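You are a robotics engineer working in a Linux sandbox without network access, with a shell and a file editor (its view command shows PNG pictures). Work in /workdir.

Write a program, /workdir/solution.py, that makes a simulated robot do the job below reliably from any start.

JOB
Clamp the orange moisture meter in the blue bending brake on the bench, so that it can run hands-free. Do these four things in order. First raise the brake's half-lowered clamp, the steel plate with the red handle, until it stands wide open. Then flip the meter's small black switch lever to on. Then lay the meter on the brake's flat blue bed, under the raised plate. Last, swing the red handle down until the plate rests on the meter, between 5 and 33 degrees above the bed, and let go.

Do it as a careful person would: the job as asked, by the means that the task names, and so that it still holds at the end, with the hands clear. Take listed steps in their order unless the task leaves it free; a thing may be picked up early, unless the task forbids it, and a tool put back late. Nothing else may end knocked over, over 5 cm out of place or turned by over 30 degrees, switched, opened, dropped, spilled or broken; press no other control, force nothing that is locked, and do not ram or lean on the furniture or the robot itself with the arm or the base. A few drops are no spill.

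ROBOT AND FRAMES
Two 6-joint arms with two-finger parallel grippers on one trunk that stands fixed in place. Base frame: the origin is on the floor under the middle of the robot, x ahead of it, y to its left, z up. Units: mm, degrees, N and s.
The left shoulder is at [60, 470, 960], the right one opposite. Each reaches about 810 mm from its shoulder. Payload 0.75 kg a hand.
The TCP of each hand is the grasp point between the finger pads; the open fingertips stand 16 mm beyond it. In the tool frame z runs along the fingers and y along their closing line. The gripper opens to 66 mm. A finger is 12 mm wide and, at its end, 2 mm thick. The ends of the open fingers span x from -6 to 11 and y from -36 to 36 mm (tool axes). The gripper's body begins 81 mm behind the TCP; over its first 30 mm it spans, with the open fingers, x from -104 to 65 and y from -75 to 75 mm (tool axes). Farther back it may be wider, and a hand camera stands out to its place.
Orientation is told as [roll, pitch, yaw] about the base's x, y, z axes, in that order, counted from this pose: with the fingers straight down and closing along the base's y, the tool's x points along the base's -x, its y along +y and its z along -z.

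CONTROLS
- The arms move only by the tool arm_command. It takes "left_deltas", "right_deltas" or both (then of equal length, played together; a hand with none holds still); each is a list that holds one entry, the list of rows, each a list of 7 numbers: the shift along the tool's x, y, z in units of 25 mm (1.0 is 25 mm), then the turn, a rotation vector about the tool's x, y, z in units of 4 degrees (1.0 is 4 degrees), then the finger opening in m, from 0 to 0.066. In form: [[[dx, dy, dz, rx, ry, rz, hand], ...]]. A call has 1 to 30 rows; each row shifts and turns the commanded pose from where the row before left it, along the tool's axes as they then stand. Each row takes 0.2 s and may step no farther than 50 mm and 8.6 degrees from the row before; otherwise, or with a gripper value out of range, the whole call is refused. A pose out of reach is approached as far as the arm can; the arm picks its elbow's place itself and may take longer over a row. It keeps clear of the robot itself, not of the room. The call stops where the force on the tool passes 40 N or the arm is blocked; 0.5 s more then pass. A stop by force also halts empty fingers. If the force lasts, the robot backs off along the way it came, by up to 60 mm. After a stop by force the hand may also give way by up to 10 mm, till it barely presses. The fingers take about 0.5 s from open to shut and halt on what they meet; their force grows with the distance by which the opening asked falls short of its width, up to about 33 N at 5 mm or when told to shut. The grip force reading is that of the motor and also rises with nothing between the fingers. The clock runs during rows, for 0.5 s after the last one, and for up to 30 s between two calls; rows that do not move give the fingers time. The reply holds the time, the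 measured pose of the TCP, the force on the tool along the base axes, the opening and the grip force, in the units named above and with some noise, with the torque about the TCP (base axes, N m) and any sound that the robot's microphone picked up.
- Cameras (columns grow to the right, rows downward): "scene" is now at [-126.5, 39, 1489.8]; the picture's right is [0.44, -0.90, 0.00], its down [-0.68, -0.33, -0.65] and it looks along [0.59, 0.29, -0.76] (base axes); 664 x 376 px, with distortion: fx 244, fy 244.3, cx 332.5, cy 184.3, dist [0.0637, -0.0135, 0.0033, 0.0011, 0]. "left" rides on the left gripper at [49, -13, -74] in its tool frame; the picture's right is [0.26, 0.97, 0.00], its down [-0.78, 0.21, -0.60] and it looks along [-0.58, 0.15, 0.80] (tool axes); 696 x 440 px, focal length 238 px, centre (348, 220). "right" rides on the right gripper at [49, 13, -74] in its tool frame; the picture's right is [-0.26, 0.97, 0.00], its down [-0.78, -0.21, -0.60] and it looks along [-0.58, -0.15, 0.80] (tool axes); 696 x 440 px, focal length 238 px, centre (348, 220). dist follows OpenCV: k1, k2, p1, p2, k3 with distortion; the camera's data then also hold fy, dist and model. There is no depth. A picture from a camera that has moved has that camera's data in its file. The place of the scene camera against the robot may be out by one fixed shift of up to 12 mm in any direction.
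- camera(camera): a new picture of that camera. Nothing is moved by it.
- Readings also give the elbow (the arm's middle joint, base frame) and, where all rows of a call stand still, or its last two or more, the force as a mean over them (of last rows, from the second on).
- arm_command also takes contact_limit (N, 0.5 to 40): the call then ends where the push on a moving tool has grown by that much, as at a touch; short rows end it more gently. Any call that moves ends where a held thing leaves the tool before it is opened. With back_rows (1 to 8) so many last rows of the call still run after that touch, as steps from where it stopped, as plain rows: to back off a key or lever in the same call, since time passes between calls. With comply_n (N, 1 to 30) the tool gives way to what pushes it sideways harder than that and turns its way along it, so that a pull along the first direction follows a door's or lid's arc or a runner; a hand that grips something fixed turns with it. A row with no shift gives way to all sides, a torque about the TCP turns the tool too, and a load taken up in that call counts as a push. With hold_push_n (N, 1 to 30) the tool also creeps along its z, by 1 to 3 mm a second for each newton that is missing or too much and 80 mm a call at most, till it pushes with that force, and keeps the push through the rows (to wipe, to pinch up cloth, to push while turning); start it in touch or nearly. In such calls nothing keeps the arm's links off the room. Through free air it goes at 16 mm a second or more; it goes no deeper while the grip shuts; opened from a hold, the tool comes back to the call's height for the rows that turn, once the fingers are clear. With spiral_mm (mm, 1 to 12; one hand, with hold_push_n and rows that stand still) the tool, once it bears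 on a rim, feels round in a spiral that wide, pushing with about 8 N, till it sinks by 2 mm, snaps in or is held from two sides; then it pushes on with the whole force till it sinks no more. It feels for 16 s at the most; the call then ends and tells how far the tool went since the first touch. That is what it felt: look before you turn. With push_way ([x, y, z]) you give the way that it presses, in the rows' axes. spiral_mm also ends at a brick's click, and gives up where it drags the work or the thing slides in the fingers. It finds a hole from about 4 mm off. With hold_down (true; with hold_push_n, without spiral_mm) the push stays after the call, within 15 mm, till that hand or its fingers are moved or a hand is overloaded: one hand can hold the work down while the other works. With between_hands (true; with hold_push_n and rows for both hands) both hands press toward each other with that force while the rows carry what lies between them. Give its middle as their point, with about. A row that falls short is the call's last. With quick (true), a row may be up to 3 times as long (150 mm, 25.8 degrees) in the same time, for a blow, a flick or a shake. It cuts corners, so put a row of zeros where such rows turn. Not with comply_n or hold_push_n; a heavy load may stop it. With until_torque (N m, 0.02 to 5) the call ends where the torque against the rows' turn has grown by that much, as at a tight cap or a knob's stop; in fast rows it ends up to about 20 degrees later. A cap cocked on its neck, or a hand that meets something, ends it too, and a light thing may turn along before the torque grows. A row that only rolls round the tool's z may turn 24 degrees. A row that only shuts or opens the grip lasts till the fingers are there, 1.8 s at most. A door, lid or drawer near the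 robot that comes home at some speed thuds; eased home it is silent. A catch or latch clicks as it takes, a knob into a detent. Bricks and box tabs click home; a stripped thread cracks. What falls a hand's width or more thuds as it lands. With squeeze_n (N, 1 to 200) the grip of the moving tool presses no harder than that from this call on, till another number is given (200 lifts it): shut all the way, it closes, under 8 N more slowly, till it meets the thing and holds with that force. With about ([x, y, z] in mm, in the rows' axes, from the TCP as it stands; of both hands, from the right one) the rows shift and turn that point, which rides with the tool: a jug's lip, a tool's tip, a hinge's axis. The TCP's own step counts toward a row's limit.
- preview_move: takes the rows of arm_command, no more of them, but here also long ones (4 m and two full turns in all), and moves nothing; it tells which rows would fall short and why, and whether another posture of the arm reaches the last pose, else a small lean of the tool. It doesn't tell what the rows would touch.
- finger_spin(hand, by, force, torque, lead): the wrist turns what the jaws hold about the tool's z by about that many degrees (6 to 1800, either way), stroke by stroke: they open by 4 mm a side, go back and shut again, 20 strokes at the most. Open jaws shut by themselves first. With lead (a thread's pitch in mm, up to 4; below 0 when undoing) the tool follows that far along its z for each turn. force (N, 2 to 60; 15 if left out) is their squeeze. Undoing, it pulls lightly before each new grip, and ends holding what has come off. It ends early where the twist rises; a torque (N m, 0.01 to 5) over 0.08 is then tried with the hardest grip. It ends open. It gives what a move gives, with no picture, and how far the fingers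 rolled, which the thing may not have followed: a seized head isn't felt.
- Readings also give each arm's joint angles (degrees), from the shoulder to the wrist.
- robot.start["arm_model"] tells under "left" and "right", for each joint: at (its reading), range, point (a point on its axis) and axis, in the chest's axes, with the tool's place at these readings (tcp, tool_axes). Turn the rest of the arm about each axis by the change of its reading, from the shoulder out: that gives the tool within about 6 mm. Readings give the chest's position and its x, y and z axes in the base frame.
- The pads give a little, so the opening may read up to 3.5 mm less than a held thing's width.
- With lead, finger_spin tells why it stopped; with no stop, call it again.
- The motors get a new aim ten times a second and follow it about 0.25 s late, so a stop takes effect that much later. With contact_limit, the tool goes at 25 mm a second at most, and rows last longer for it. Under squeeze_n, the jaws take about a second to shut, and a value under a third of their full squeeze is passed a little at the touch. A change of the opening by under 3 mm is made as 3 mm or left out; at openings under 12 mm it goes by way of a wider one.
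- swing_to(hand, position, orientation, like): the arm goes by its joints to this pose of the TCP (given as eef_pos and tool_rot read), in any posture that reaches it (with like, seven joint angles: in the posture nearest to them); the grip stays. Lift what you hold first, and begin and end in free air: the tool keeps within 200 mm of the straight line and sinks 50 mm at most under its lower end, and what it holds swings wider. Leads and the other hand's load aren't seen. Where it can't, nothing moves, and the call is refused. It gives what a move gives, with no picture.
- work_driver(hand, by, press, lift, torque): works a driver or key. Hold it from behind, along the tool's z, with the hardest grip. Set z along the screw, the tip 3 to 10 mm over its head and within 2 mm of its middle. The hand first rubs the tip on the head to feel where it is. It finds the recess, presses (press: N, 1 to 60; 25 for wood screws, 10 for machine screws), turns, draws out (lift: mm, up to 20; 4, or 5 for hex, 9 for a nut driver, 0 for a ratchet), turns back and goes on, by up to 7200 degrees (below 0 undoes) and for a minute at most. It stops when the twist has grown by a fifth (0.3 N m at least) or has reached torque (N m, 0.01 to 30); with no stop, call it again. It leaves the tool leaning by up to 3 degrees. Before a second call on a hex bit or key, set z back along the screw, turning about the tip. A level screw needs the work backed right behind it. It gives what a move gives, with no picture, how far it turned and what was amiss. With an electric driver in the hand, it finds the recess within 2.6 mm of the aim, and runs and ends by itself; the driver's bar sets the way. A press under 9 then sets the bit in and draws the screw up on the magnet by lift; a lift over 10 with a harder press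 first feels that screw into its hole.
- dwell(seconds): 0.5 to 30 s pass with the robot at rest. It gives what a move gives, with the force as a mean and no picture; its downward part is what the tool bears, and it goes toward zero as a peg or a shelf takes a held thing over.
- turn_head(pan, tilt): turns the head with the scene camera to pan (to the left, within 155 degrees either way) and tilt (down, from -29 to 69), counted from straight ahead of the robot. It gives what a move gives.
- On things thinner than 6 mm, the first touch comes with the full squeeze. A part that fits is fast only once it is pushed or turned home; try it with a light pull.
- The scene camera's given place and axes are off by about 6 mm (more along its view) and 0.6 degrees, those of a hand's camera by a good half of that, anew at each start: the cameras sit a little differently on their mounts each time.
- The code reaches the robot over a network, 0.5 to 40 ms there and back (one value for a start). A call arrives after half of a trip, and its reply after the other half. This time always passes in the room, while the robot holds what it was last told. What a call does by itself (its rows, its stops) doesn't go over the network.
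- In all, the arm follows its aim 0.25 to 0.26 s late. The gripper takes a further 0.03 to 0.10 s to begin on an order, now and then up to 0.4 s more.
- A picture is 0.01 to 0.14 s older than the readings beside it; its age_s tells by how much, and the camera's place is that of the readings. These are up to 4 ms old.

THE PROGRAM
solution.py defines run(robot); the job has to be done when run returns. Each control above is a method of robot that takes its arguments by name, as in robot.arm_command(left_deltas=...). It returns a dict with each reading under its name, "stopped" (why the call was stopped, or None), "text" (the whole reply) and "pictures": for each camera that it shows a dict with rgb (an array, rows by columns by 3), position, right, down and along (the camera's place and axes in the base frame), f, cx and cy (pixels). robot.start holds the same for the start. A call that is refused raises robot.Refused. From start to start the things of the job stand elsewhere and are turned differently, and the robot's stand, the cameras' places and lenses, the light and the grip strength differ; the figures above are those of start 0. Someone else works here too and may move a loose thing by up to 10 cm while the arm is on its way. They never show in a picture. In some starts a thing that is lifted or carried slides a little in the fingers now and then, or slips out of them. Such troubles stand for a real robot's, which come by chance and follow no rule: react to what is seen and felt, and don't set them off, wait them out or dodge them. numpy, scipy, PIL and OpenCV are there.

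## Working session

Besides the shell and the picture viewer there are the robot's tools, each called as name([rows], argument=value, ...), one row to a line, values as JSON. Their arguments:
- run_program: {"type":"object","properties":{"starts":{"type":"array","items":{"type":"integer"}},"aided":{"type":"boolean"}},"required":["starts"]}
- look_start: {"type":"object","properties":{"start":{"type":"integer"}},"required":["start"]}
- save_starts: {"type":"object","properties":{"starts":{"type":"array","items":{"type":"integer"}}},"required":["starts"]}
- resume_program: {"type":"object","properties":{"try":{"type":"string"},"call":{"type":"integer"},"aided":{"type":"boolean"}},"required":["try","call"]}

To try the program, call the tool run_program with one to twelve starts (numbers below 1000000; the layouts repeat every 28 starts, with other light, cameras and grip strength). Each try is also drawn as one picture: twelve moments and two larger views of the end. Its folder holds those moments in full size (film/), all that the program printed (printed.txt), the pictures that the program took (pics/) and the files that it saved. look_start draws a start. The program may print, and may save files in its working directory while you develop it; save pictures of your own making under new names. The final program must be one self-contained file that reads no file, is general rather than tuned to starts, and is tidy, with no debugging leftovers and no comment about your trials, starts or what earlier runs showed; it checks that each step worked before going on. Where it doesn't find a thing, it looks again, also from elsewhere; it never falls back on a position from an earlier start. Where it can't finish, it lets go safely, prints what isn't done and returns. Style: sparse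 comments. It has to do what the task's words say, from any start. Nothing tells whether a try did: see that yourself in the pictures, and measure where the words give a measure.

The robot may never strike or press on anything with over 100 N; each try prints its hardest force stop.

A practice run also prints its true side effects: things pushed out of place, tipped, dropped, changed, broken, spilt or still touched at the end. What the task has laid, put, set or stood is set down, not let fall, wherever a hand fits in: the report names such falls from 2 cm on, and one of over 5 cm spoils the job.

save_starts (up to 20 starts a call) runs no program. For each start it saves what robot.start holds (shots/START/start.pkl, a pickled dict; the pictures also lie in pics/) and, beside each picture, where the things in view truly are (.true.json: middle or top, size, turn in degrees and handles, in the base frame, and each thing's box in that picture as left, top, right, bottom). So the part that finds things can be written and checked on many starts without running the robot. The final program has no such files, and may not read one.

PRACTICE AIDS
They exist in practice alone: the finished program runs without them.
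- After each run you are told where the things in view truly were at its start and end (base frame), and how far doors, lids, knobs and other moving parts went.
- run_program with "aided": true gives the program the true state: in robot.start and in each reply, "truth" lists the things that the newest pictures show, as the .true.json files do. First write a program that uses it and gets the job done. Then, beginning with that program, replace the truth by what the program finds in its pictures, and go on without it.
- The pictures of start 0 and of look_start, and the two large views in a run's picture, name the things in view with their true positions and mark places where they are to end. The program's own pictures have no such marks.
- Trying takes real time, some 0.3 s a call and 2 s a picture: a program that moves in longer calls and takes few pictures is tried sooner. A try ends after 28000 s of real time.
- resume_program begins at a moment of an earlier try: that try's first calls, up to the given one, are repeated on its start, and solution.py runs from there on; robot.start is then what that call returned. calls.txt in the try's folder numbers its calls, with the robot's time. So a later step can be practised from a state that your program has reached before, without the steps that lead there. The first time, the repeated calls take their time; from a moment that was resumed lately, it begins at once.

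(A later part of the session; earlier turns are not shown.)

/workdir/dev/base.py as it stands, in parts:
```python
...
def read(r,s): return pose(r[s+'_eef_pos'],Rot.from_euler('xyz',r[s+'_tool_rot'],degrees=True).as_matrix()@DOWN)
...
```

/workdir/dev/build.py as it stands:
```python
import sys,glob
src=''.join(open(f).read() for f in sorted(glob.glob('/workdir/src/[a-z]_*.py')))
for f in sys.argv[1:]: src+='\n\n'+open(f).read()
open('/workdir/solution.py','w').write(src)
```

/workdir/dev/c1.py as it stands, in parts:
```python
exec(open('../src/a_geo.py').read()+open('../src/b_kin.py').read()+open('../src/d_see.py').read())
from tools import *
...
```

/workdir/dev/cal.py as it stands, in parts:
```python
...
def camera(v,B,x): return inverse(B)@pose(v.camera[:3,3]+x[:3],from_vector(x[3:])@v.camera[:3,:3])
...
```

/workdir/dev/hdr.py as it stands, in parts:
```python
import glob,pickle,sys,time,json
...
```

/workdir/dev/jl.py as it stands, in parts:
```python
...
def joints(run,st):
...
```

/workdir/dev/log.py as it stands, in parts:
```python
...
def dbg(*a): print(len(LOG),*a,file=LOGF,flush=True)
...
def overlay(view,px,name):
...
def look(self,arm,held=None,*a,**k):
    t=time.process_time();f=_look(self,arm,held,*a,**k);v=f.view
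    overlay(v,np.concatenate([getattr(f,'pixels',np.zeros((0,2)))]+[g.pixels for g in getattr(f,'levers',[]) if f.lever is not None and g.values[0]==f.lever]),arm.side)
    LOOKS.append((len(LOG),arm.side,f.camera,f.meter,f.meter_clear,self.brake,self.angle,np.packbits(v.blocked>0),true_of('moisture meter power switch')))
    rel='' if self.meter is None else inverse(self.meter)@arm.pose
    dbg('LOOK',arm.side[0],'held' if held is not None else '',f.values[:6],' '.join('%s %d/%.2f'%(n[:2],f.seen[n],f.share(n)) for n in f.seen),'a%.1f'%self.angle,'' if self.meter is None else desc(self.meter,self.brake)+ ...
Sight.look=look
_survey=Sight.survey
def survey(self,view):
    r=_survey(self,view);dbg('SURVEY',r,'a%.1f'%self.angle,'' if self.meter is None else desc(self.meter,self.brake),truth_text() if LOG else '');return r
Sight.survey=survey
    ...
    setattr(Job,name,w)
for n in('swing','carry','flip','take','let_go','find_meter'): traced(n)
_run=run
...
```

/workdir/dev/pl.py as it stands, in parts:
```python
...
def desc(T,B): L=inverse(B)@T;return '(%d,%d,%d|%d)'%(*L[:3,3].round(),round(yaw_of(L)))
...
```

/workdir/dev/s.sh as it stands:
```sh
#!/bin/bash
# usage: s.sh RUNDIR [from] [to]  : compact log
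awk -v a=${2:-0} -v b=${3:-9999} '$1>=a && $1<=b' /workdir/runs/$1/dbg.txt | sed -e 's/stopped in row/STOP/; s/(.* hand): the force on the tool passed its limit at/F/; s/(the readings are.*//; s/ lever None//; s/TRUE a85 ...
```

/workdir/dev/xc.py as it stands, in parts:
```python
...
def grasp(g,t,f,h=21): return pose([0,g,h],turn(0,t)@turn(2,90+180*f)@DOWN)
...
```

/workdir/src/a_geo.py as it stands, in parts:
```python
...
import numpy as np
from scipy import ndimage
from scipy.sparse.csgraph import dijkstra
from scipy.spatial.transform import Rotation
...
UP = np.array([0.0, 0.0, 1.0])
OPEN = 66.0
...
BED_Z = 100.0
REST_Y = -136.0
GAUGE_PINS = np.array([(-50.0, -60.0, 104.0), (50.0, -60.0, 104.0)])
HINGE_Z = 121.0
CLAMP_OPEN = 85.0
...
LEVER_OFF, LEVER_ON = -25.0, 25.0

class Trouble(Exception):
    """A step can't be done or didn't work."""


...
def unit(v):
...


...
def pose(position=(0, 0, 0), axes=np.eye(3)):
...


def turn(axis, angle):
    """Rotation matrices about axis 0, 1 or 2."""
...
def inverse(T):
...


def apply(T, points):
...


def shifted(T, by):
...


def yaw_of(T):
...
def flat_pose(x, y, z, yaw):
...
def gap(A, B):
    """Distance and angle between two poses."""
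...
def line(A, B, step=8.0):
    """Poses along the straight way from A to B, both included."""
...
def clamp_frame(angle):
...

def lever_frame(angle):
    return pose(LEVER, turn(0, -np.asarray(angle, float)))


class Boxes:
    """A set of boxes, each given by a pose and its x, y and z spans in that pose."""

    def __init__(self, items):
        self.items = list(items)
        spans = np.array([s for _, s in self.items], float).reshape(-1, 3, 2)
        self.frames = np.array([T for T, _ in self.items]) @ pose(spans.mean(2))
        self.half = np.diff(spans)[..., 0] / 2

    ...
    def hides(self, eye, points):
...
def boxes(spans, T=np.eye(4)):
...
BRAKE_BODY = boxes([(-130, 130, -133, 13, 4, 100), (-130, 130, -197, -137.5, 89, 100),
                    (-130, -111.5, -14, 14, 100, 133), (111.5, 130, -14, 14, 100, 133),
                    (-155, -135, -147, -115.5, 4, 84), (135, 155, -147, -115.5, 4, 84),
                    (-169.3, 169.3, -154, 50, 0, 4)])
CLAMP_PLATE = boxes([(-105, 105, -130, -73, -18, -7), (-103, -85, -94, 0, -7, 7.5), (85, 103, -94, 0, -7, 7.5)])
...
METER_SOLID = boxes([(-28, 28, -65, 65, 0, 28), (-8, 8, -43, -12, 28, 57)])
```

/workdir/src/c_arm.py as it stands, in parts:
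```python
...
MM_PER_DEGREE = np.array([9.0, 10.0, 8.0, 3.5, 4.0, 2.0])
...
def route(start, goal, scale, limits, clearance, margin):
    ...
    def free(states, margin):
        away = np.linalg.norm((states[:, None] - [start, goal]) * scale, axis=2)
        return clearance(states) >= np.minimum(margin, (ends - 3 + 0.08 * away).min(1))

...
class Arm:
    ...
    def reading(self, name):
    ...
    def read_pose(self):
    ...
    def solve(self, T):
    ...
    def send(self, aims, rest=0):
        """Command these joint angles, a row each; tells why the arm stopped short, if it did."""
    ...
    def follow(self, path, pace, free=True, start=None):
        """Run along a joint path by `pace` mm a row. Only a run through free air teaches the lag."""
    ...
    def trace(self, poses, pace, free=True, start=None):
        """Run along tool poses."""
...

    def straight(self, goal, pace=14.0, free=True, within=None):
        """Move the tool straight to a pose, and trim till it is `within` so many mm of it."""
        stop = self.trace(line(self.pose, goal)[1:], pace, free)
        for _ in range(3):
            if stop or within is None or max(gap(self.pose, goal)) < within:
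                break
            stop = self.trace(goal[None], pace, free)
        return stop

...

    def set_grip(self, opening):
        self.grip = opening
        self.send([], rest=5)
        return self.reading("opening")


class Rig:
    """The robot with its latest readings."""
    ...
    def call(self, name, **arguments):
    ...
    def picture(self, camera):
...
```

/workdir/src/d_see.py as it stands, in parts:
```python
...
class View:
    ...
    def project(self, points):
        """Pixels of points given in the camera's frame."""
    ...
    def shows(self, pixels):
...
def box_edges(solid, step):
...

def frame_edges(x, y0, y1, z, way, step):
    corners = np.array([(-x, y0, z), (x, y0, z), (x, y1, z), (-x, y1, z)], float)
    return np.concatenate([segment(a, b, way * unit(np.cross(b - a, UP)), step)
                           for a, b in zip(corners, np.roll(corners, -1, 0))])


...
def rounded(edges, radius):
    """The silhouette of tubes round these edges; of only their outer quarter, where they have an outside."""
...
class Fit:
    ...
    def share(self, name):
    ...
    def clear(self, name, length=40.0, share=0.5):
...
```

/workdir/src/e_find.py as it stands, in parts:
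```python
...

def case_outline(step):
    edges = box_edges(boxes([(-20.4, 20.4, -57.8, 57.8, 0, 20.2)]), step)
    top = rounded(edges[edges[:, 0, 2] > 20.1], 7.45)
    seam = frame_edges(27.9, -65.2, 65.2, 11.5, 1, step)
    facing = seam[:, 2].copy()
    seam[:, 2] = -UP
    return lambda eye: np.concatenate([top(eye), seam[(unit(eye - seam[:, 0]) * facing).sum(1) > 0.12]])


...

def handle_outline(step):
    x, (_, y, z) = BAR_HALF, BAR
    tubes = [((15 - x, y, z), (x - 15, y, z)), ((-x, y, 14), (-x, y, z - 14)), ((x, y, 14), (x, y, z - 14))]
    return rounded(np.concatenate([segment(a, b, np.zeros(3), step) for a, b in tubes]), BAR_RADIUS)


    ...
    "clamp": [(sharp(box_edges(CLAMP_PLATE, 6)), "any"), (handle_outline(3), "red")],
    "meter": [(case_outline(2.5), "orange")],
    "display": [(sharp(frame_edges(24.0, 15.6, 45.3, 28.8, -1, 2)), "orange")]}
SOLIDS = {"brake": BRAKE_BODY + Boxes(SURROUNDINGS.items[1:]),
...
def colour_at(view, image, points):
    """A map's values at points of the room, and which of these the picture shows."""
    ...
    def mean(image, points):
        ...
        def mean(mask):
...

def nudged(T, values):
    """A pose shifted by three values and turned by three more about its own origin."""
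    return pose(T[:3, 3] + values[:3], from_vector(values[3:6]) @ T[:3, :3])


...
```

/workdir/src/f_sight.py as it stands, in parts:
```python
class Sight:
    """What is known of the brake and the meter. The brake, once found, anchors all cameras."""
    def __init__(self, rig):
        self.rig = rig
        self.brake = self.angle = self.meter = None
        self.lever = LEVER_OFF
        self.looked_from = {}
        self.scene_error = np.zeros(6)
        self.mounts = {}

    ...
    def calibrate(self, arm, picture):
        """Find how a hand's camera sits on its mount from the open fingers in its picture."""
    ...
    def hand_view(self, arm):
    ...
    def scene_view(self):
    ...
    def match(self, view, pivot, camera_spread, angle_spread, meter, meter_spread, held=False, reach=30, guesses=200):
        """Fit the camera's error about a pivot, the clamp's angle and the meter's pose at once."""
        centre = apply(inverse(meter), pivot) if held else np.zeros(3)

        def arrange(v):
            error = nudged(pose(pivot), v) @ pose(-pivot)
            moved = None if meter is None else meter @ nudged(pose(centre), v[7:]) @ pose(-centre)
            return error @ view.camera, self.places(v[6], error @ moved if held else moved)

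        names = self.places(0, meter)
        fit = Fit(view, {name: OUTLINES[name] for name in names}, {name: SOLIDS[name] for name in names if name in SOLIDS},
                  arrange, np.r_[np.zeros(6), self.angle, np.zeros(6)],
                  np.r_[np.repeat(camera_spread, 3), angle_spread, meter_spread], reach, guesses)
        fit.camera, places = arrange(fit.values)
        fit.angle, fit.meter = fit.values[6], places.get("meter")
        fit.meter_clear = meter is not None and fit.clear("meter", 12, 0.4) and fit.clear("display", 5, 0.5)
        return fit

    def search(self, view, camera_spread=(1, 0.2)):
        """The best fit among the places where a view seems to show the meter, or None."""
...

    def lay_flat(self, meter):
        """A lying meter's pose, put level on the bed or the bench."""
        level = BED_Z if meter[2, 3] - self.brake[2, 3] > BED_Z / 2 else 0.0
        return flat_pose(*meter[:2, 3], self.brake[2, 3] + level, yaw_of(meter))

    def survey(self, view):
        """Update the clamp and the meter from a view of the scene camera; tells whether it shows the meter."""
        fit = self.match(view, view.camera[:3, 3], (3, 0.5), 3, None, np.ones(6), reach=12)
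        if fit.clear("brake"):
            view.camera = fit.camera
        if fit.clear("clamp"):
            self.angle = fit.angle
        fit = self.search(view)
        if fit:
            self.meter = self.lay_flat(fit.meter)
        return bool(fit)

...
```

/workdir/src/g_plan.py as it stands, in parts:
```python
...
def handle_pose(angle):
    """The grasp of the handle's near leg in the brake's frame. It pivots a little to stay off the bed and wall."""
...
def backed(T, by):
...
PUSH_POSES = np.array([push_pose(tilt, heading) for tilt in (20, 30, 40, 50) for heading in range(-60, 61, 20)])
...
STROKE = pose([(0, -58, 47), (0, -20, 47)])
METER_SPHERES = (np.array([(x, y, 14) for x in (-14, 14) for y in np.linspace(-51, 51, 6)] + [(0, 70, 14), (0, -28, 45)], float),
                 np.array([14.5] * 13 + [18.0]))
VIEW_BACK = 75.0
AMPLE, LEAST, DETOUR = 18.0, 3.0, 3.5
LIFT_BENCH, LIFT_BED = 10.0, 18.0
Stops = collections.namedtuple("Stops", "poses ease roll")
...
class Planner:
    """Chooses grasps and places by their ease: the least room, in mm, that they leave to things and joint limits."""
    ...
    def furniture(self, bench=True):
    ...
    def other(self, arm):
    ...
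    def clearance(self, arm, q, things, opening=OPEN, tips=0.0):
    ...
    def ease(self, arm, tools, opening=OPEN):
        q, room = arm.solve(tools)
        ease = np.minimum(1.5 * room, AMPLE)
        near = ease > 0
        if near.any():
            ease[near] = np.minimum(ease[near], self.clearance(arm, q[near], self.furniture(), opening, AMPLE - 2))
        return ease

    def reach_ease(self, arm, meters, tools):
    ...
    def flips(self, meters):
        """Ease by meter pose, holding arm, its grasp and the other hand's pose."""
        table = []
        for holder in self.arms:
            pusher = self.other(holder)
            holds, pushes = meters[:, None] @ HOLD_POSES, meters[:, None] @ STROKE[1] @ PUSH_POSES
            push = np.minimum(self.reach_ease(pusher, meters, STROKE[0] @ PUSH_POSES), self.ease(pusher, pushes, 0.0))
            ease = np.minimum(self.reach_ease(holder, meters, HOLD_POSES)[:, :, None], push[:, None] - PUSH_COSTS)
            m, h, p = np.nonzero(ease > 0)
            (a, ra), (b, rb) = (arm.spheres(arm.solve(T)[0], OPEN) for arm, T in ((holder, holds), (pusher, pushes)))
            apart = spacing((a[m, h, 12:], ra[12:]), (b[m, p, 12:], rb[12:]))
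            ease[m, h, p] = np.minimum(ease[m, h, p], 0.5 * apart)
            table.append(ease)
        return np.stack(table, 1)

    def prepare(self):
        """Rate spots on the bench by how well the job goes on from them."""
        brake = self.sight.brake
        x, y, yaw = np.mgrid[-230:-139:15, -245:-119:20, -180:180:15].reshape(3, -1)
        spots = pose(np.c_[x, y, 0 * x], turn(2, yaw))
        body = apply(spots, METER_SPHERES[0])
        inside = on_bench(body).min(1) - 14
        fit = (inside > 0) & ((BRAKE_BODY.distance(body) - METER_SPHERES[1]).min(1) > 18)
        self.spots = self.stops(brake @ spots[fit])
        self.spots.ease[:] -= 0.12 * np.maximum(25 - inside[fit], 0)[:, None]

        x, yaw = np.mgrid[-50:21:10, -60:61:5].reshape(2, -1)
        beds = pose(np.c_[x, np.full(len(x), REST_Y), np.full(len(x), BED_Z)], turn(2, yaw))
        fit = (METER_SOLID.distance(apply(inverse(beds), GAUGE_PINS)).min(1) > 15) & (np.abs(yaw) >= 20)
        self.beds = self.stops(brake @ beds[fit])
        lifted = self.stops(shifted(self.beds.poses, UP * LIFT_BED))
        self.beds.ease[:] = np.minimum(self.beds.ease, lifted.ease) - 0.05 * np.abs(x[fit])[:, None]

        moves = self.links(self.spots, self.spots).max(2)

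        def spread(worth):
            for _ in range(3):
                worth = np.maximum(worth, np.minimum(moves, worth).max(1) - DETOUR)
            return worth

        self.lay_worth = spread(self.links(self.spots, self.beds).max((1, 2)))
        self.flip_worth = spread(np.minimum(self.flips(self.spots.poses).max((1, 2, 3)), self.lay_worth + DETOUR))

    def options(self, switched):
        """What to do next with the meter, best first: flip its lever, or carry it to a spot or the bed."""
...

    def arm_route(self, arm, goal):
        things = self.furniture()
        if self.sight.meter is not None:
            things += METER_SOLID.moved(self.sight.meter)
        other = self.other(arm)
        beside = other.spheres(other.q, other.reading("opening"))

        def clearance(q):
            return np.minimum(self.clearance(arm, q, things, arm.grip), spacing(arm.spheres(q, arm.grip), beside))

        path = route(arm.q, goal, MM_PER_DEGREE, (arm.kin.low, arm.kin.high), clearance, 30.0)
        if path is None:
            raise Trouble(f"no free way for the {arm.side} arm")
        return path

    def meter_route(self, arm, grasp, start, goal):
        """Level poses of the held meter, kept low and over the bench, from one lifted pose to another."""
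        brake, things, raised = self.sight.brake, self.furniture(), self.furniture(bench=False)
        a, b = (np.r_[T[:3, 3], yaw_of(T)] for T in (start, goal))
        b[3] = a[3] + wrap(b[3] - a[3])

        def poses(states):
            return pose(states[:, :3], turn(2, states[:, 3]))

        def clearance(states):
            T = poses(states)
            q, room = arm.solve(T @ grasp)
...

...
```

```bash
cd /workdir && python3 - <<'E'
import re
def sub(p,a,b):
    s=open(p).read();assert a in s,(p,a);open(p,'w').write(s.replace(a,b))
def between(p,a,b,new):
    s=open(p).read();i=s.index(a);j=s.index(b,i) if b else len(s);open(p,'w').write(s[:i]+new+s[j:])
# shapes
between('src/e_find.py','def case_outline','def handle_outline','')
sub('src/e_find.py','[(case_outline(2.5), "orange")]','[(rounded(box_edges(boxes([(-20.4, 20.4, -57.8, 57.8, 7.4, 20.2)]), 2.5), 7.45), "orange")]')
sub('src/e_find.py','frame_edges(24.0, 15.6, 45.3, 28.8, -1, 2)','frame_edges(24.0, 15.6, 45.3, DISPLAY_Z, 2)')
sub('src/d_see.py','def frame_edges(x, y0, y1, z, way, step):','def frame_edges(x, y0, y1, z, step):')
sub('src/d_see.py','way * unit(np.cross(b - a, UP))','unit(np.cross(UP, b - a))')
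sub('src/e_find.py','def nudged(T, values):','''def shows_digits(view, meter):
    """Whether the display is lit; None where the view doesn't tell."""
    y, x = np.mgrid[22:40, -18:19]
    points = apply(meter, np.dstack([x, y, np.full(x.shape, DISPLAY_Z)]))
    light, seen = colour_at(view, view.maps["light"], points)
    seen &= ~boxes([(-11, 11, -46, -9, 28, 61)], meter).hides(view.camera[:3, 3], points.reshape(-1, 3)).reshape(x.shape)
    top, bottom = view.project(apply(inverse(view.camera), points[[0, -1], 18]))
    if seen.mean() < 0.35 or np.linalg.norm(top - bottom) < 14:
        return None
    ink = np.percentile(cv2.morphologyEx(light, cv2.MORPH_BLACKHAT, np.ones((7, 7)))[seen], 85)
    return True if ink > 0.7 else False if ink < 0.3 else None


def nudged(T, values):''')
between('src/a_geo.py','CASE = ','class Trouble','DISPLAY_Z = 28.8\n\n\n')
between('src/a_geo.py','def lever_frame','class Boxes','')
sub('src/a_geo.py','REST_Y = -136.0\n','')
sub('src/a_geo.py','from scipy import ndimage\n','')
# sight
sub('src/f_sight.py','        self.lever = LEVER_OFF\n','        self.lit = False\n')
between('src/f_sight.py','    def survey(self',None,'''    def survey(self):
        """Update the clamp and the meter from the scene camera's picture."""
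        view = self.scene_view()
        fit = self.match(view, view.camera[:3, 3], (3, 0.5), 3, self.meter, (3, 3, 0.3, 0.1, 0.1, 3), reach=12)
        if fit.clear("brake"):
            view.camera = fit.camera
        if fit.clear("clamp"):
            self.angle = fit.angle
        fit = self.search(view) or fit
        if fit.meter_clear:
            self.meter = self.lay_flat(fit.meter)
        return fit

    def look(self, arm, held=None, angle_spread=0.3, seek=True):
        """Correct an arm's pose, and what its camera shows, from one picture. held is the meter's pose in the hand."""
        view = self.hand_view(arm)
        travel = np.linalg.norm((arm.q - self.looked_from.get(arm.side, 1e3)) * MM_PER_DEGREE)
        spread = min(2 + 0.02 * travel, 10), min(0.7 + 0.005 * travel, 2.5)
        meter = self.meter if held is None else arm.pose @ held
        freedom = (4, 4, 0.3, 0.1, 0.1, 3) if held is None else (1.5, 4, 3, 4, 1, 1.5)
        for wider in (1, 2.2):
            fit = self.match(view, arm.pose[:3, 3], np.multiply(spread, min(wider, 1.6)), angle_spread, meter,
                             np.multiply(freedom, wider), held is not None, 30 * wider, int(200 * wider ** 2))
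            if fit.meter_clear or (fit.anchored and not seek):
                break
        if seek and held is None and not fit.meter_clear:
            if fit.anchored:
                view.camera, spread = fit.camera, (1.5, 0.4)
            fit = self.search(view, spread) or fit
        if fit.anchored or (fit.meter_clear and held is None):
            tool = fit.camera @ inverse(self.mounts[arm.side][1])
            arm.shift, arm.twist = tool[:3, 3] - arm.read_pose[:3, 3], tool[:3, :3] @ arm.read_pose[:3, :3].T
            self.looked_from[arm.side] = arm.q
        if fit.clear("clamp", 40, 0.35):
            self.angle = fit.angle
        fit.lit = None
        if fit.meter_clear:
            meter = arm.pose @ self.mounts[arm.side][1] @ inverse(fit.camera) @ fit.meter
            self.meter = meter if held is not None else self.lay_flat(meter)
            view.camera = fit.camera
            fit.lit = shows_digits(view, fit.meter)
            self.lit = self.lit if fit.lit is None else fit.lit
        return fit
''')
sub('src/f_sight.py','''        fit.meter_clear = meter is not None and fit.clear("meter", 12, 0.4) and fit.clear("display", 5, 0.5)
''','''        fit.anchored = fit.clear("brake") or fit.clear("bench")
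        fit.meter_clear = meter is not None and fit.clear("meter", 12, 0.4) and fit.clear("display", 5, 0.5)
        fit.meter_gone = meter is not None and fit.seen["meter"] > 20 and fit.share("meter") < 0.25
''')
sub('src/f_sight.py','''    def lay_flat(self, meter):
        """A lying meter's pose, put level on the bed or the bench."""
        level = BED_Z if meter[2, 3] - self.brake[2, 3] > BED_Z / 2 else 0.0
        return flat_pose(*meter[:2, 3], self.brake[2, 3] + level, yaw_of(meter))
''','''    def on_bed(self, meter):
        return meter[2, 3] - self.brake[2, 3] > BED_Z / 2

    def lay_flat(self, meter):
        """A lying meter's pose, put level on the bed or the bench."""
        return flat_pose(*meter[:2, 3], self.brake[2, 3] + BED_Z * self.on_bed(meter), yaw_of(meter))
''')
# arm
between('src/c_arm.py','    def straight(self','    def set_grip','''    def straight(self, goal, pace=14.0, within=np.inf):
        """Move the tool straight through free air, and trim till it is `within` so many mm of the goal.

        At long reach the joints' friction alone can set off the force stop, so it goes on while it gains ground.
        """
        trims = 0
        for _ in range(14):
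            before = gap(self.pose, goal)[0]
            stop = self.trace(line(self.pose, goal)[1:], pace)
            trims += not stop
            if gap(self.pose, goal)[0] > before - 2 if stop else trims > 2 or max(gap(self.pose, goal)) < within:
                break
        return stop

    def press(self, goal, pace):
        """Move the tool straight toward a pose where it may meet something."""
        return self.trace(line(self.pose, goal)[1:], pace, free=False)

    def relax(self, share=1.0):
        """Take the push out of the joints."""
        self.send([self.aim + share * (self.q - self.lag.mean(0) - self.aim)])

''')
sub('src/c_arm.py','ends - 3 + 0.08 * away','ends - 3 + 0.12 * away')
# planner
sub('src/g_plan.py','LIFT_BENCH, LIFT_BED = 10.0, 18.0','LIFT_BENCH, LIFT_BED = 16.0, 30.0')
sub('src/g_plan.py','''        ease = np.minimum(1.5 * room, AMPLE)
        near = ease > 0
        if near.any():
            ease[near] = np.minimum(ease[near], self.clearance(arm, q[near], self.furniture(), opening, AMPLE - 2))
        return ease
''','''        ease = np.minimum(1.5 * room, AMPLE)
        near = ease > 0
        if near.any():
            ease[near] = np.minimum(ease[near], self.clearance(arm, q[near], self.furniture(), opening, AMPLE - 2))
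        return ease - 0.15 * np.maximum(48 - q[..., 2], 0)
''')
sub('src/g_plan.py','''        x, yaw = np.mgrid[-50:21:10, -60:61:5].reshape(2, -1)
        beds = pose(np.c_[x, np.full(len(x), REST_Y), np.full(len(x), BED_Z)], turn(2, yaw))
        fit = (METER_SOLID.distance(apply(inverse(beds), GAUGE_PINS)).min(1) > 15) & (np.abs(yaw) >= 20)
''','''        x, y, yaw = np.mgrid[-60:21:10, -146:-137:8, -60:61:5].reshape(3, -1)
        beds = pose(np.c_[x, y, np.full(len(x), BED_Z)], turn(2, yaw))
        fit = (METER_SOLID.distance(apply(inverse(beds), GAUGE_PINS)).min(1) > 15) & (np.abs(yaw) >= 20)
''')
sub('src/g_plan.py','''            table.append(ease)
        return np.stack(table, 1)
''','''            table.append(ease)
        dragged = apply(inverse(self.sight.brake) @ meters, METER_SPHERES[0] + [0, 20, 0])
        ahead = (BRAKE_BODY.distance(dragged) - METER_SPHERES[1]).min(1) + 10
        return np.minimum(np.stack(table, 1), np.where(self.sight.on_bed(meters), 0, ahead)[:, None, None, None])
''')
sub('src/f_sight.py','return meter[2, 3] - self.brake[2, 3] > BED_Z / 2','return meter[..., 2, 3] - self.brake[2, 3] > BED_Z / 2')
between('src/g_plan.py','    def meter_route','        b[3] = a[3]','''    def lifted(self, meter):
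        """A level pose that clears the bench or the bed."""
        height = self.sight.brake[2, 3] + (BED_Z + LIFT_BED if self.sight.on_bed(meter) else LIFT_BENCH)
        return flat_pose(*meter[:2, 3], max(meter[2, 3], height), yaw_of(meter))

    def meter_route(self, arm, grasp, goal):
        """Level poses of the held meter, kept low and over the bench, to just above a goal; or None."""
        brake, things = self.sight.brake, self.furniture()
        raised = self.furniture(bench=False) + boxes([(-136, 136, -203, 0, 85, BED_Z + 12)], brake)
        a, b = (np.r_[T[:3, 3], yaw_of(T)] for T in map(self.lifted, (self.sight.meter, goal)))
''')
E
cat > src/h_job.py <<'E'


# ---------------------------------------------------------------- the job

PARKED = np.array([25.0, -45.0, 110.0, 0.0, 100.0, 0.0])
HANDLE_GAP = 44.0
WIDE_OPEN = CLAMP_OPEN - 4
HEAD_VIEWS = ((15, 45), (-10, 45), (40, 45), (15, 25), (-35, 30), (60, 30))


def hover(tool):
    """The pose before a grasp, with the fingertips just above the case."""
    return shifted(backed(tool, 26), UP * 26 * (1 + tool[2, 2]))


class Job:
    def __init__(self, robot):
        self.rig = Rig(robot)
        self.arms = list(self.rig.arms.values())
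        self.sight = Sight(self.rig)
        self.plan = Planner(self.rig, self.sight)
        self.held = None
        for arm in self.arms:
            self.sight.calibrate(arm, robot.start["pictures"][arm.side])

    # ---- getting about and finding things

    def travel(self, arm, goal):
        """Go through free air to a tool pose or to joint angles."""
        for _ in range(6):
            q = arm.solve(goal)[0] if goal.ndim == 2 else goal
            if not arm.follow(self.plan.arm_route(arm, q), 36.0):
                return
        raise Trouble(f"the {arm.side} arm is held up on its way")

    def park(self, *busy):
        for arm in self.arms:
            if arm not in busy and np.abs(arm.q - PARKED).max() > 8:
                self.travel(arm, PARKED)

    def free_hands(self):
        for arm in self.arms:
            if arm.grip < OPEN:
                self.let_go(arm)
        self.park()

    def find_brake(self):
        if self.sight.find_brake(self.sight.scene_view()):
            return
        for pan, tilt in HEAD_VIEWS:
            self.rig.call("turn_head", pan=pan, tilt=tilt)
            if self.sight.find_brake(self.sight.scene_view()):
                return
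        raise Trouble("the brake is not to be seen")

    def find_meter(self):
        sight = self.sight
        if sight.survey().meter_clear:
            return
        self.park()
        if sight.survey().meter_clear:
            return
        for arm, tool in self.plan.lookouts():
            self.park(arm)
            self.travel(arm, tool)
            if sight.look(arm).meter_clear:
                return
        raise Trouble("the meter is not to be seen")

    # ---- the clamp

    def handle(self, angle):
        return self.sight.brake @ handle_pose(angle)

    def take_handle(self):
        sight = self.sight
        arm = max(self.arms, key=lambda arm: arm.solve(self.handle(np.linspace(10, 90, 9)))[1].min())
        self.park(arm)
        self.travel(arm, backed(self.handle(sight.angle), 90))
        for back in (45, 28):
            fit = sight.look(arm, angle_spread=2, seek=False)
            if not fit.clear("brake"):
                raise Trouble("the hand's camera doesn't show the brake")
            if fit.meter_gone and sight.on_bed(sight.meter) and sight.angle > WIDE_OPEN:
                raise Trouble("the meter is no longer on the bed")
            arm.straight(backed(self.handle(sight.angle), back), within=3)
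        arm.set_grip(HANDLE_GAP)
        arm.straight(self.handle(sight.angle), pace=10, within=3.5)
        return arm

    def turn_clamp(self, arm, stop):
        """Turn the clamp by its handle till it meets what stops it near this angle; tells where it then stands."""
        def turned():
            _, y, z = apply(inverse(self.sight.brake @ clamp_frame(0)), arm.pose[:3, 3])
            return np.degrees(np.arctan2(z, -y))

        aim = angle = self.sight.angle
        offset, way, jams = angle - turned(), np.sign(stop - angle), 0
        while jams < 2 and way * (aim - angle) < 24 and way * (angle - stop) < 7:
            target = aim + way * max(way * (stop - aim), 2.5)
            halted = arm.trace(self.handle(np.linspace(aim, target, 30)), 8, False, self.handle(aim))
            gain = way * (turned() + offset - angle)
            angle += way * gain
            aim = angle if halted else target
            if way * (angle - stop) > -2 and (halted or gain < 1.1):
                break
            jams += bool(halted) and gain < 1.5
        return np.clip(angle - 2 * way, 0, CLAMP_OPEN)

    def swing(self, stop):
        """Take the handle, turn the clamp to a stop and let go. Gives what the hand's camera then shows."""
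        arm = self.take_handle()
        if 8 < arm.set_grip(0) < 19:
            self.sight.angle = self.turn_clamp(arm, stop)
            arm.relax(0.8)
        arm.set_grip(HANDLE_GAP)
        arm.straight(backed(arm.pose, 60))
        arm.set_grip(OPEN)
        fit = self.sight.look(arm, angle_spread=5, seek=False)
        self.park()
        return fit

    def raise_clamp(self):
        for _ in range(4):
            if self.sight.angle > WIDE_OPEN:
                return
            self.swing(CLAMP_OPEN)
            self.sight.survey()
        if self.sight.angle < WIDE_OPEN - 4:
            raise Trouble("the clamp doesn't stand wide open")

    def resting_angle(self):
        """The angle at which the plate meets the meter's case."""
        top = np.stack(np.meshgrid(np.linspace(-22, 22, 9), np.linspace(-59, 59, 25), [28.0]), -1).reshape(-1, 3)
        angles = np.arange(40, 0, -0.25)
        points = apply(inverse(self.sight.brake @ clamp_frame(angles)) @ self.sight.meter, top)
        return angles[np.argmax(CLAMP_PLATE.distance(points).min(1) < 1.5)]

    def lower_clamp(self):
        resting = self.resting_angle()
        for _ in range(3):
            fits = self.swing(resting), self.sight.survey()
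            if any(fit.meter_gone for fit in fits) or self.sight.angle < resting - 4:
                raise Trouble("the meter is not under the plate")
            if self.sight.angle < resting + 3:
                return
        raise Trouble("the plate doesn't come down on the meter")

    # ---- the meter

    def confirm(self, arm, expected):
        """Look at the meter and make sure that it lies about where it was planned for."""
        fit = self.sight.look(arm)
        distance, angle = gap(self.sight.meter, expected)
        if not fit.meter_clear or distance > 14 or angle > 9:
            raise Trouble("the meter isn't where it was")

    def take(self, arm, grasp):
        sight, expected = self.sight, self.sight.meter
        self.park(arm)
        self.travel(arm, backed(expected @ grasp, VIEW_BACK))
        self.confirm(arm, expected)
        for _ in range(4):
            arm.straight(hover(sight.meter @ grasp), within=2)
            self.confirm(arm, expected)
            if abs((inverse(sight.meter) @ arm.pose)[0, 3]) < 2.2:
                break
        arm.press(sight.meter @ grasp, 7)
        if 3.5 < gap(arm.pose, sight.meter @ grasp)[0] < 10:
            arm.straight(sight.meter @ grasp, pace=7, within=3)
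        if gap(arm.pose, sight.meter @ grasp)[0] > 7:
            arm.straight(backed(sight.meter @ grasp, VIEW_BACK))
            raise Trouble("the fingers don't get down round the meter")
        if not 49 < arm.set_grip(0) < 60:
            raise Trouble("the meter isn't in the fingers")
        self.held = inverse(arm.pose) @ sight.meter
        self.held[1, 3] = 0.0
        self.watch(arm)

    def watch(self, arm):
        """Find how the meter sits in the hand."""
        if arm.reading("opening") < 45:
            self.held = None
            raise Trouble("the meter slipped out of the fingers")
        if self.sight.look(arm, self.held).meter_clear:
            self.held = inverse(arm.pose) @ self.sight.meter
        self.sight.meter = arm.pose @ self.held

    def let_go(self, arm):
        arm.relax()
        arm.set_grip(OPEN)
        tool, self.held = arm.pose, None
        self.sight.meter = self.sight.lay_flat(self.sight.meter)
        arm.straight(hover(tool), pace=10)
        arm.straight(backed(tool, VIEW_BACK))

    def bearing(self, grasp):
        """The hand's pose on a level meter, and by how much the meter hangs down from that level."""
        level = pose(inverse(self.held)[:3, 3], grasp[:3, :3])
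        return level, -apply(level @ self.held, [(x, y, 0) for x in (-22, 22) for y in (-58, 58)])[:, 2].min()

    def convey(self, arm, grasp, goal, path=None):
        """Bring the held meter to just above a goal, in stages with a look after each."""
        for _ in range(30):
            if path is None:
                path = self.plan.meter_route(arm, grasp, goal)
                if path is None:
                    raise Trouble("there is no free way for the meter")
            level, droop = self.bearing(grasp)
            stage, path = shifted(path[:7] @ level, UP * droop), path[7:]
            halted = arm.trace(np.concatenate([line(arm.pose, stage[0])[1:-1], stage]), 11)
            self.watch(arm)
            distance = gap(arm.pose, stage[-1])[0]
            if not len(path) and distance < 14:
                return
            if halted or distance > 10:
                path = None
        raise Trouble("the meter doesn't get to its place")

    def set_down(self, arm, grasp, goal):
        arm.straight(shifted(goal @ self.bearing(grasp)[0], 6 * UP), pace=7, within=3)
        self.watch(arm)
        depth = 2.0
        for _ in range(4):
            halted = arm.press(shifted(goal @ self.bearing(grasp)[0], -depth * UP), 5)
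            self.watch(arm)
            height = self.sight.meter[2, 3] - goal[2, 3]
            if height < 3:
                break
            depth += 0 if halted else height
        self.let_go(arm)

    def carry(self, arm, grasp, goal):
        origin, path = self.sight.meter, self.plan.meter_route(arm, grasp, goal)
        if path is None:
            return False
        self.take(arm, grasp)
        try:
            self.convey(arm, grasp, goal, path if gap(self.sight.meter, origin)[0] < 6 else None)
        except Trouble as trouble:
            if self.held is None:
                raise
            print(f"Putting the meter back: {trouble}.")
            goal = origin
            self.convey(arm, grasp, goal)
        self.set_down(arm, grasp, goal)
        if not self.sight.look(arm).meter_clear:
            raise Trouble("the meter doesn't lie where it was put")
        return True

    def stroke(self, arm, push):
        """Push the lever over with the shut fingers, harder and harder till it clicks."""
        start, aim = self.sight.meter @ STROKE @ push
        step = 4 * self.sight.meter[:3, 1]
        arm.set_grip(0)
        arm.straight(start, pace=10, within=2)
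        self.rig.heard = ""
        halted = arm.press(aim, 5)
        for _ in range(12):
            if halted or "click" in self.rig.heard:
                break
            halted = arm.trace(shifted(aim, step)[None], 5, False, aim)
            aim = shifted(aim, step)
        arm.straight(start)
        arm.straight(backed(start, 50))
        arm.set_grip(OPEN)

    def flip(self, holder, grasp, push):
        """One hand holds the meter on the bench while the other pushes its lever."""
        sight, pusher = self.sight, self.plan.other(holder)
        self.take(holder, grasp)
        if not sight.lit:
            holder.press(shifted(holder.pose, -4 * UP), 14)
            expected = sight.meter = sight.lay_flat(sight.meter)
            self.travel(pusher, backed(expected @ STROKE[0] @ push, VIEW_BACK))
            self.confirm(pusher, expected)
            pusher.straight(backed(sight.meter @ STROKE[0] @ push, 25), within=2.5)
            self.confirm(pusher, expected)
            self.stroke(pusher, push)
            self.park(holder)
            self.watch(holder)
        self.let_go(holder)
        if not sight.look(holder).meter_clear:
            raise Trouble("the meter doesn't lie where it was held")
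        return True

    def laid(self):
        """Whether the meter lies on the bed with its case under the plate and its lever clear of it."""
        local = inverse(self.sight.brake) @ self.sight.meter
        lever = np.linalg.norm((apply(local, [(-8, -11, 58), (8, -11, 58)]) - [0, 0, HINGE_Z])[:, 1:], axis=1).min()
        return (self.sight.on_bed(self.sight.meter) and abs(local[0, 3]) < 72 and -160 < local[1, 3] < -120
                and abs(yaw_of(local)) < 75 and lever > 135 and 11 < self.resting_angle() < 28)

    def work_meter(self):
        """Switch the meter on and lay it on the bed, moving it on the bench where the arms need that."""
        for _ in range(8):
            if self.sight.lit and self.laid():
                return
            if not any(getattr(self, action)(*arguments) for action, *arguments in self.plan.options(self.sight.lit)):
                raise Trouble("the meter lies out of reach")
        raise Trouble("the meter isn't switched on and laid on the bed")

    def do(self):
        self.find_brake()
        for tries_left in reversed(range(9)):
            try:
                self.find_meter()
                self.raise_clamp()
                self.work_meter()
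                return self.lower_clamp()
            except Trouble as trouble:
                if not tries_left:
                    raise
                print(f"Trying again: {trouble}.")
                self.free_hands()


def run(robot):
    job = Job(robot)
    job.do()
E
python3 - <<'E'
p='/workdir/src/g_plan.py';s=open(p).read()
s=s.replace('''    def arm_route(self''','''    def lookouts(self):
        """Tool poses from which a hand's camera overlooks the bench beside and before the brake."""
        for x, y in ((-210, -240), (-90, -250), (-220, -100)):
            tools = self.sight.brake @ pose([x, y, 150]) @ PUSH_POSES
            ease = np.array([self.ease(arm, tools) for arm in self.arms]) + 3 * PUSH_POSES[:, 2, 2] ** 2
            side, best = np.unravel_index(ease.argmax(), ease.shape)
            if ease[side, best] > 10:
                yield self.arms[side], tools[best]

    def arm_route(self''')
open(p,'w').write(s)
p='/workdir/dev/log.py';s=open(p).read()
s=s.replace("np.concatenate([getattr(f,'pixels',np.zeros((0,2)))]+[g.pixels for g in getattr(f,'levers',[]) if f.lever is not None and g.values[0]==f.lever])","getattr(f,'pixels',np.zeros((0,2)))")
s=s.replace("'lever',None if f.lever is None else round(f.lever)","'' if f.lit is None else 'ON' if f.lit else 'off'")
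s=s.replace("def survey(self,view):\n    r=_survey(self,view);dbg('SURVEY',r,","def survey(self):\n    r=_survey(self);overlay(r.view,r.pixels,'scene');dbg('SURVEY',r.meter_clear,' '.join('%s %d/%.2f'%(n[:2],r.seen[n],r.share(n)) for n in r.seen),")
s=s.replace("'take','let_go','find_meter'","'take','set_down','stroke','let_go','find_meter','lower_clamp'")
open(p,'w').write(s)
E
cat dev/pl.py
```

```text
exec(open('hdr.py').read())
class RB: pass
def tmeter(T):
    m=T['moisture meter'];M=flat_pose(*m['centre'][:2],m['foot_top_z'][0],m['yaw']);return M@pose([0,-6.5,0])
def desc(T,B): L=inverse(B)@T;return '(%d,%d,%d|%d)'%(*L[:3,3].round(),round(yaw_of(L)))
def gd(G): return 'g%d t%d c%+d'%(G[1,3],np.degrees(np.arcsin(G[1,2])).round(),np.sign(G[1,0]))
cache={}
def setup(s):
    r=RB();r.start=load(s);rig=Rig(r);S=Sight(rig);T=truth(s);b=tuple(T['flashing brake clamp']['pivot'][:2]);S.brake=flat_pose(*b,860,0);S.angle=85;S.meter=tmeter(T);P=Planner(rig,S)
    if b not in cache: t=time.time();P.prepare();cache[b]=P.spots,P.beds,P.lay_worth,P.flip_worth;print(b,'prep',time.time()-t,len(P.spots.poses),'best bed',P.beds.ease.max(),'lay',P.lay_worth.max(),'flip',P.flip_worth.max())
    P.spots,P.beds,P.lay_worth,P.flip_worth=cache[b];return rig,S,P
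def chain(S,P):
    sw=False;out=[desc(S.meter,S.brake)]
    for step in range(6):
        for o in P.options(sw):
            if o[0]=='flip':
                out.append('FLIP %s %s e%.0f'%(o[1].side[0],gd(o[2]),P.flips(S.meter[None]).max()));sw=True;break
            bed=o[3][2,3]>900;t=time.time();path=P.meter_route(o[1],o[2],shifted(S.meter,UP*10),shifted(o[3],UP*(18 if bed else 10)))
            if path is None: out.append('x');continue
            e=[P.reach_ease(o[1],m[None],o[2][None])[0,0] for m in(S.meter,o[3])]
            out.append('%s %s e%.0f/%.0f n%d>%s'%(o[1].side[0],gd(o[2]),*e,len(path),desc(o[3],S.brake)));S.meter=o[3];break
        else: out.append('STUCK');break
        if S.meter[2,3]>900: break
    return out
if __name__=='__main__':
  for s in range(28):
    rig,S,P=setup(s);print(s,*chain(S,P),sep='  ')
```

```bash
cd /workdir && python3 - <<'E'
def sub(p,a,b):
    s=open(p).read();assert a in s,(p,a);open(p,'w').write(s.replace(a,b))
sub('src/h_job.py','''        self.find_brake()
        for tries''','''        self.find_brake()
        self.sight.survey()
        for tries''')
sub('src/h_job.py','''                self.find_meter()
                self.raise_clamp()
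''','''                self.raise_clamp()
                self.find_meter()
''')
sub('dev/pl.py','P.meter_route(o[1],o[2],shifted(S.meter,UP*10),shifted(o[3],UP*(18 if bed else 10)))','P.meter_route(o[1],o[2],o[3])')
sub('dev/pl.py',"*e,len(path),desc(o[3],S.brake)))","*e,len(path),desc(o[3],S.brake))+(' q3=%.0f'%o[1].solve(o[3]@o[2])[0][2] if bed else ''))")
E
cd dev; time OMP_NUM_THREADS=1 python3 pl.py
```

```text
(570.0, 235.0) prep 1.3500821590423584 146 best bed 12.104793250188692 lay 12.104793250188692 flip 14.117534847493214
0  (-145,-246,0|-66)  r g-2 t15 c-1 e18/18 n19>(-215,-225,0|0)  FLIP l g36 t0 c-1 e12  r g-10 t50 c+1 e15/15 n41>(-60,-146,100|-25) q3=45
(570.0, 185.0) prep 1.1497714519500732 146 best bed 14.083720011720505 lay 14.083720011720505 flip 16.992282713614077
1  (-176,-231,0|-31)  r g-2 t15 c-1 e18/18 n13>(-215,-225,0|0)  FLIP l g36 t0 c-1 e12  r g-10 t44 c+1 e17/17 n37>(-40,-146,100|-25) q3=47
2  (-174,-231,0|160)  r g-2 t-30 c-1 e18/18 n13>(-215,-185,0|-180)  FLIP r g36 t-40 c-1 e18  l g-2 t0 c-1 e13/17 n20>(-200,-225,0|-105)  l g-10 t50 c+1 e15/15 n35>(-50,-138,100|-60) q3=48
3  (-196,-233,0|-91)  l g-10 t20 c+1 e18/16 n33>(-230,-145,0|0)  FLIP l g36 t-20 c-1 e16  r g-36 t44 c+1 e16/16 n37>(-50,-146,100|-25) q3=45
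4  (-185,-252,0|-49)  r g-2 t15 c-1 e18/18 n12>(-215,-225,0|0)  FLIP l g36 t0 c-1 e12  r g-10 t50 c+1 e15/15 n41>(-60,-146,100|-25) q3=45
5  (-102,-224,0|177)  r g10 t-38 c-1 e18/18 n24>(-215,-185,0|-180)  FLIP r g36 t-40 c-1 e18  l g-2 t0 c-1 e13/17 n20>(-200,-225,0|-105)  l g-10 t50 c+1 e15/15 n35>(-50,-138,100|-60) q3=48
6  (-155,-204,0|-105)  l g-36 t30 c+1 e18/18 n9>(-200,-225,0|-135)  FLIP r g36 t-30 c-1 e18  l g-10 t30 c+1 e18/18 n5>(-185,-225,0|-120)  l g-10 t50 c+1 e15/15 n44>(-50,-138,100|-60) q3=48
(620.0, 235.0) prep 1.104813575744629 146 best bed 8.100351573606627 lay 8.100351573606627 flip 11.329922556451633
7  (-204,-253,0|-74)  r g-2 t15 c-1 e18/18 n17>(-215,-225,0|0)  FLIP l g36 t0 c-1 e12  r g-10 t60 c+1 e12/11 n42>(-60,-146,100|-30) q3=42
8  (-147,-254,0|83)  FLIP l g22 t-30 c-1 e16  l g10 t-30 c-1 e18/18 n11>(-200,-225,0|45)  r g-22 t50 c+1 e15/15 n45>(-50,-146,100|-25) q3=48
9  (-192,-237,0|-9)  r g-10 t38 c+1 e18/18 n12>(-230,-145,0|0)  FLIP l g36 t-20 c-1 e16  r g-36 t44 c+1 e16/16 n37>(-50,-146,100|-25) q3=45
10  (-196,-227,0|-114)  l g-10 t20 c+1 e18/16 n39>(-230,-145,0|0)  FLIP l g36 t-20 c-1 e16  r g-36 t44 c+1 e16/16 n37>(-50,-146,100|-25) q3=45
11  (-181,-217,0|64)  FLIP l g22 t-30 c-1 e17  l g10 t-30 c-1 e18/18 n6>(-200,-225,0|45)  r g-22 t50 c+1 e15/15 n45>(-50,-146,100|-25) q3=48
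12  (-186,-229,0|-40)  r g-2 t15 c-1 e18/18 n14>(-215,-225,0|0)  FLIP l g36 t0 c-1 e12  r g-10 t44 c+1 e17/17 n37>(-40,-146,100|-25) q3=47
13  (-133,-214,0|76)  l g36 t-50 c-1 e8/15 n4>(-155,-205,0|75)  l g36 t-38 c-1 e18/18 n4>(-170,-225,0|75)  FLIP l g36 t-50 c-1 e11  l g-2 t-50 c-1 e8/14 n36>(-60,-146,100|60) q3=80
(570.0, 285.0) prep 1.2895853519439697 146 best bed 15.962010107207444 lay 15.962010107207444 flip 15.759428579374257
14  (-210,-178,0|-8)  r g-10 t38 c+1 e18/18 n6>(-230,-145,0|0)  FLIP l g36 t-20 c-1 e16  l g2 t30 c+1 e14/18 n47>(-60,-146,100|-60) q3=56
15  (-157,-233,0|113)  l g10 t-30 c-1 e17/18 n16>(-200,-225,0|45)  FLIP l g22 t-30 c-1 e18  r g-22 t50 c+1 e15/15 n45>(-50,-146,100|-25) q3=48
16  (-153,-210,0|-102)  l g-36 t30 c+1 e18/18 n10>(-200,-225,0|-135)  FLIP r g36 t-30 c-1 e18  l g-10 t30 c+1 e18/18 n5>(-185,-225,0|-120)  l g-10 t50 c+1 e15/15 n44>(-50,-138,100|-60) q3=48
17  (-210,-170,0|11)  r g-36 t38 c+1 e18/18 n5>(-230,-145,0|0)  FLIP l g36 t-20 c-1 e16  r g-36 t44 c+1 e16/16 n37>(-50,-146,100|-25) q3=45
(620.0, 185.0) prep 1.1709661483764648 146 best bed 11.49231348824356 lay 11.49231348824356 flip 13.851050569297017
18  (-219,-240,0|-7)  r g-10 t38 c+1 e18/18 n11>(-230,-145,0|0)  FLIP l g36 t-20 c-1 e16  r g-36 t44 c+1 e16/17 n37>(-50,-146,100|-30) q3=47
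19  (-158,-239,0|107)  l g10 t-30 c-1 e18/18 n15>(-200,-225,0|45)  FLIP l g22 t-30 c-1 e18  r g-22 t50 c+1 e15/15 n45>(-50,-146,100|-25) q3=48
20  (-126,-241,0|-52)  r g-14 t15 c-1 e18/18 n19>(-215,-225,0|0)  FLIP l g36 t0 c-1 e12  r g-10 t44 c+1 e17/17 n37>(-40,-146,100|-25) q3=47
21  (-193,-231,0|-19)  r g-10 t38 c+1 e18/18 n12>(-230,-145,0|0)  FLIP l g36 t-20 c-1 e16  l g2 t30 c+1 e14/18 n47>(-60,-146,100|-60) q3=55
22  (-132,-236,0|-58)  r g-10 t30 c+1 e18/18 n18>(-200,-225,0|-135)  FLIP r g36 t-40 c-1 e18  l g-10 t38 c+1 e18/18 n5>(-185,-225,0|-120)  r g-10 t44 c+1 e17/17 n47>(-40,-146,100|-60) q3=47
23  (-141,-228,0|-3)  r g-10 t38 c+1 e18/18 n26>(-230,-145,0|0)  FLIP l g36 t-20 c-1 e15  r g-10 t38 c+1 e18/17 n36>(-60,-146,100|-25) q3=44
24  (-150,-201,0|-75)  l g-10 t38 c+1 e18/18 n4>(-155,-225,0|-75)  r g-14 t15 c-1 e15/18 n21>(-215,-225,0|0)  FLIP l g36 t0 c-1 e12  r g-10 t60 c+1 e12/11 n42>(-60,-146,100|-30) q3=42
25  (-183,-235,0|-56)  r g-10 t30 c+1 e18/18 n17>(-200,-225,0|-135)  FLIP r g36 t-40 c-1 e18  l g-10 t38 c+1 e18/18 n5>(-185,-225,0|-120)  r g-10 t44 c+1 e17/17 n47>(-40,-146,100|-60) q3=47
26  (-219,-122,0|-3)  FLIP l g36 t-10 c-1 e11  r g-36 t38 c+1 e18/18 n32>(-50,-146,100|-25) q3=54
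27  (-160,-196,0|-110)  l g-36 t30 c+1 e18/18 n8>(-185,-225,0|-135)  FLIP r g36 t-40 c-1 e18  l g-36 t30 c+1 e18/18 n8>(-170,-225,0|-105)  r g-10 t44 c+1 e17/17 n39>(-40,-146,100|-60) q3=47
real	0m15.582s
user	0m13.850s
sys	0m0.968s
```

```bash
cd /workdir && dev/s.sh 009_start3 31 58 | grep LOOK | sed -e 's/\[[^]]*\] br/br/' | cut -c1-200; python3 dev/build.py dev/log.py
```

```text
34 LOOK l br 122/0.78 me 111/0.82 di 69/0.89 a85.5 (-121.8,-253.5,0.0|-92.1) tcp [ 3.7 -56.8 85.2] t29 lever -26 TRUE (-122.5,-251.8,0.0|-92.0) tilt0 sw-25
39 LOOK l br 45/0.63 me 145/0.74 di 85/0.84 a85.5 (-122.2,-254.6,0.0|-92.1) tcp [ -0.5 -34.7 41.6] t29 lever -25 TRUE (-122.5,-251.8,0.0|-92.0) tilt0 sw-25
46 LOOK l br 22/0.59 me 117/0.47 di 82/0.79 a85.5 (-122.9,-254.0,0.0|-92.2) tcp [ 0. -23.1 17. ] t30 lever -23 TRUE (-122.5,-250.8,1.0|-92.0) tilt0 sw-25
48 LOOK l held br 24/0.59 me 115/0.43 di 80/0.79 a85.5 (-121.2,-253.4,-1.0|-93.2) tcp [ -0. -23. 17.] t29 lever -23 TRUE (-120.5,-249.7,0.0|-93.0) tilt0 sw-25
50 LOOK l held br 25/0.72 me 115/0.44 di 80/0.78 a85.5 (-157.1,-237.9,5.9|-111.4) tcp [ -0.2 -22.9 16.9] t29 lever -23 TRUE (-155.1,-233.7,8.0|-111.0) tilt1 sw-25
52 LOOK l held br 39/0.50 me 115/0.56 di 82/0.63 a85.5 (-198.4,-225.2,12.6|-135.9) tcp [ 0.3 -23. 17.1] t30 lever -24 TRUE (-194.6,-222.4,16.0|-135.0) tilt2 sw-25
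54 LOOK l held br 33/0.57 me 115/0.55 di 82/0.63 a85.5 (-200.4,-225.5,11.2|-136.0) tcp [ 0.3 -23. 17.1] t30 lever -24 TRUE (-195.6,-222.4,16.0|-135.0) tilt1 sw-25
56 LOOK l br 27/0.34 me 118/0.55 di 83/0.58 a85.5 (-197.0,-222.1,0.0|-135.4) tcp [ 0.5 -23. 17.1] t31 lever -24 TRUE (-194.7,-221.5,5.0|-134.0) tilt2 sw-25
```

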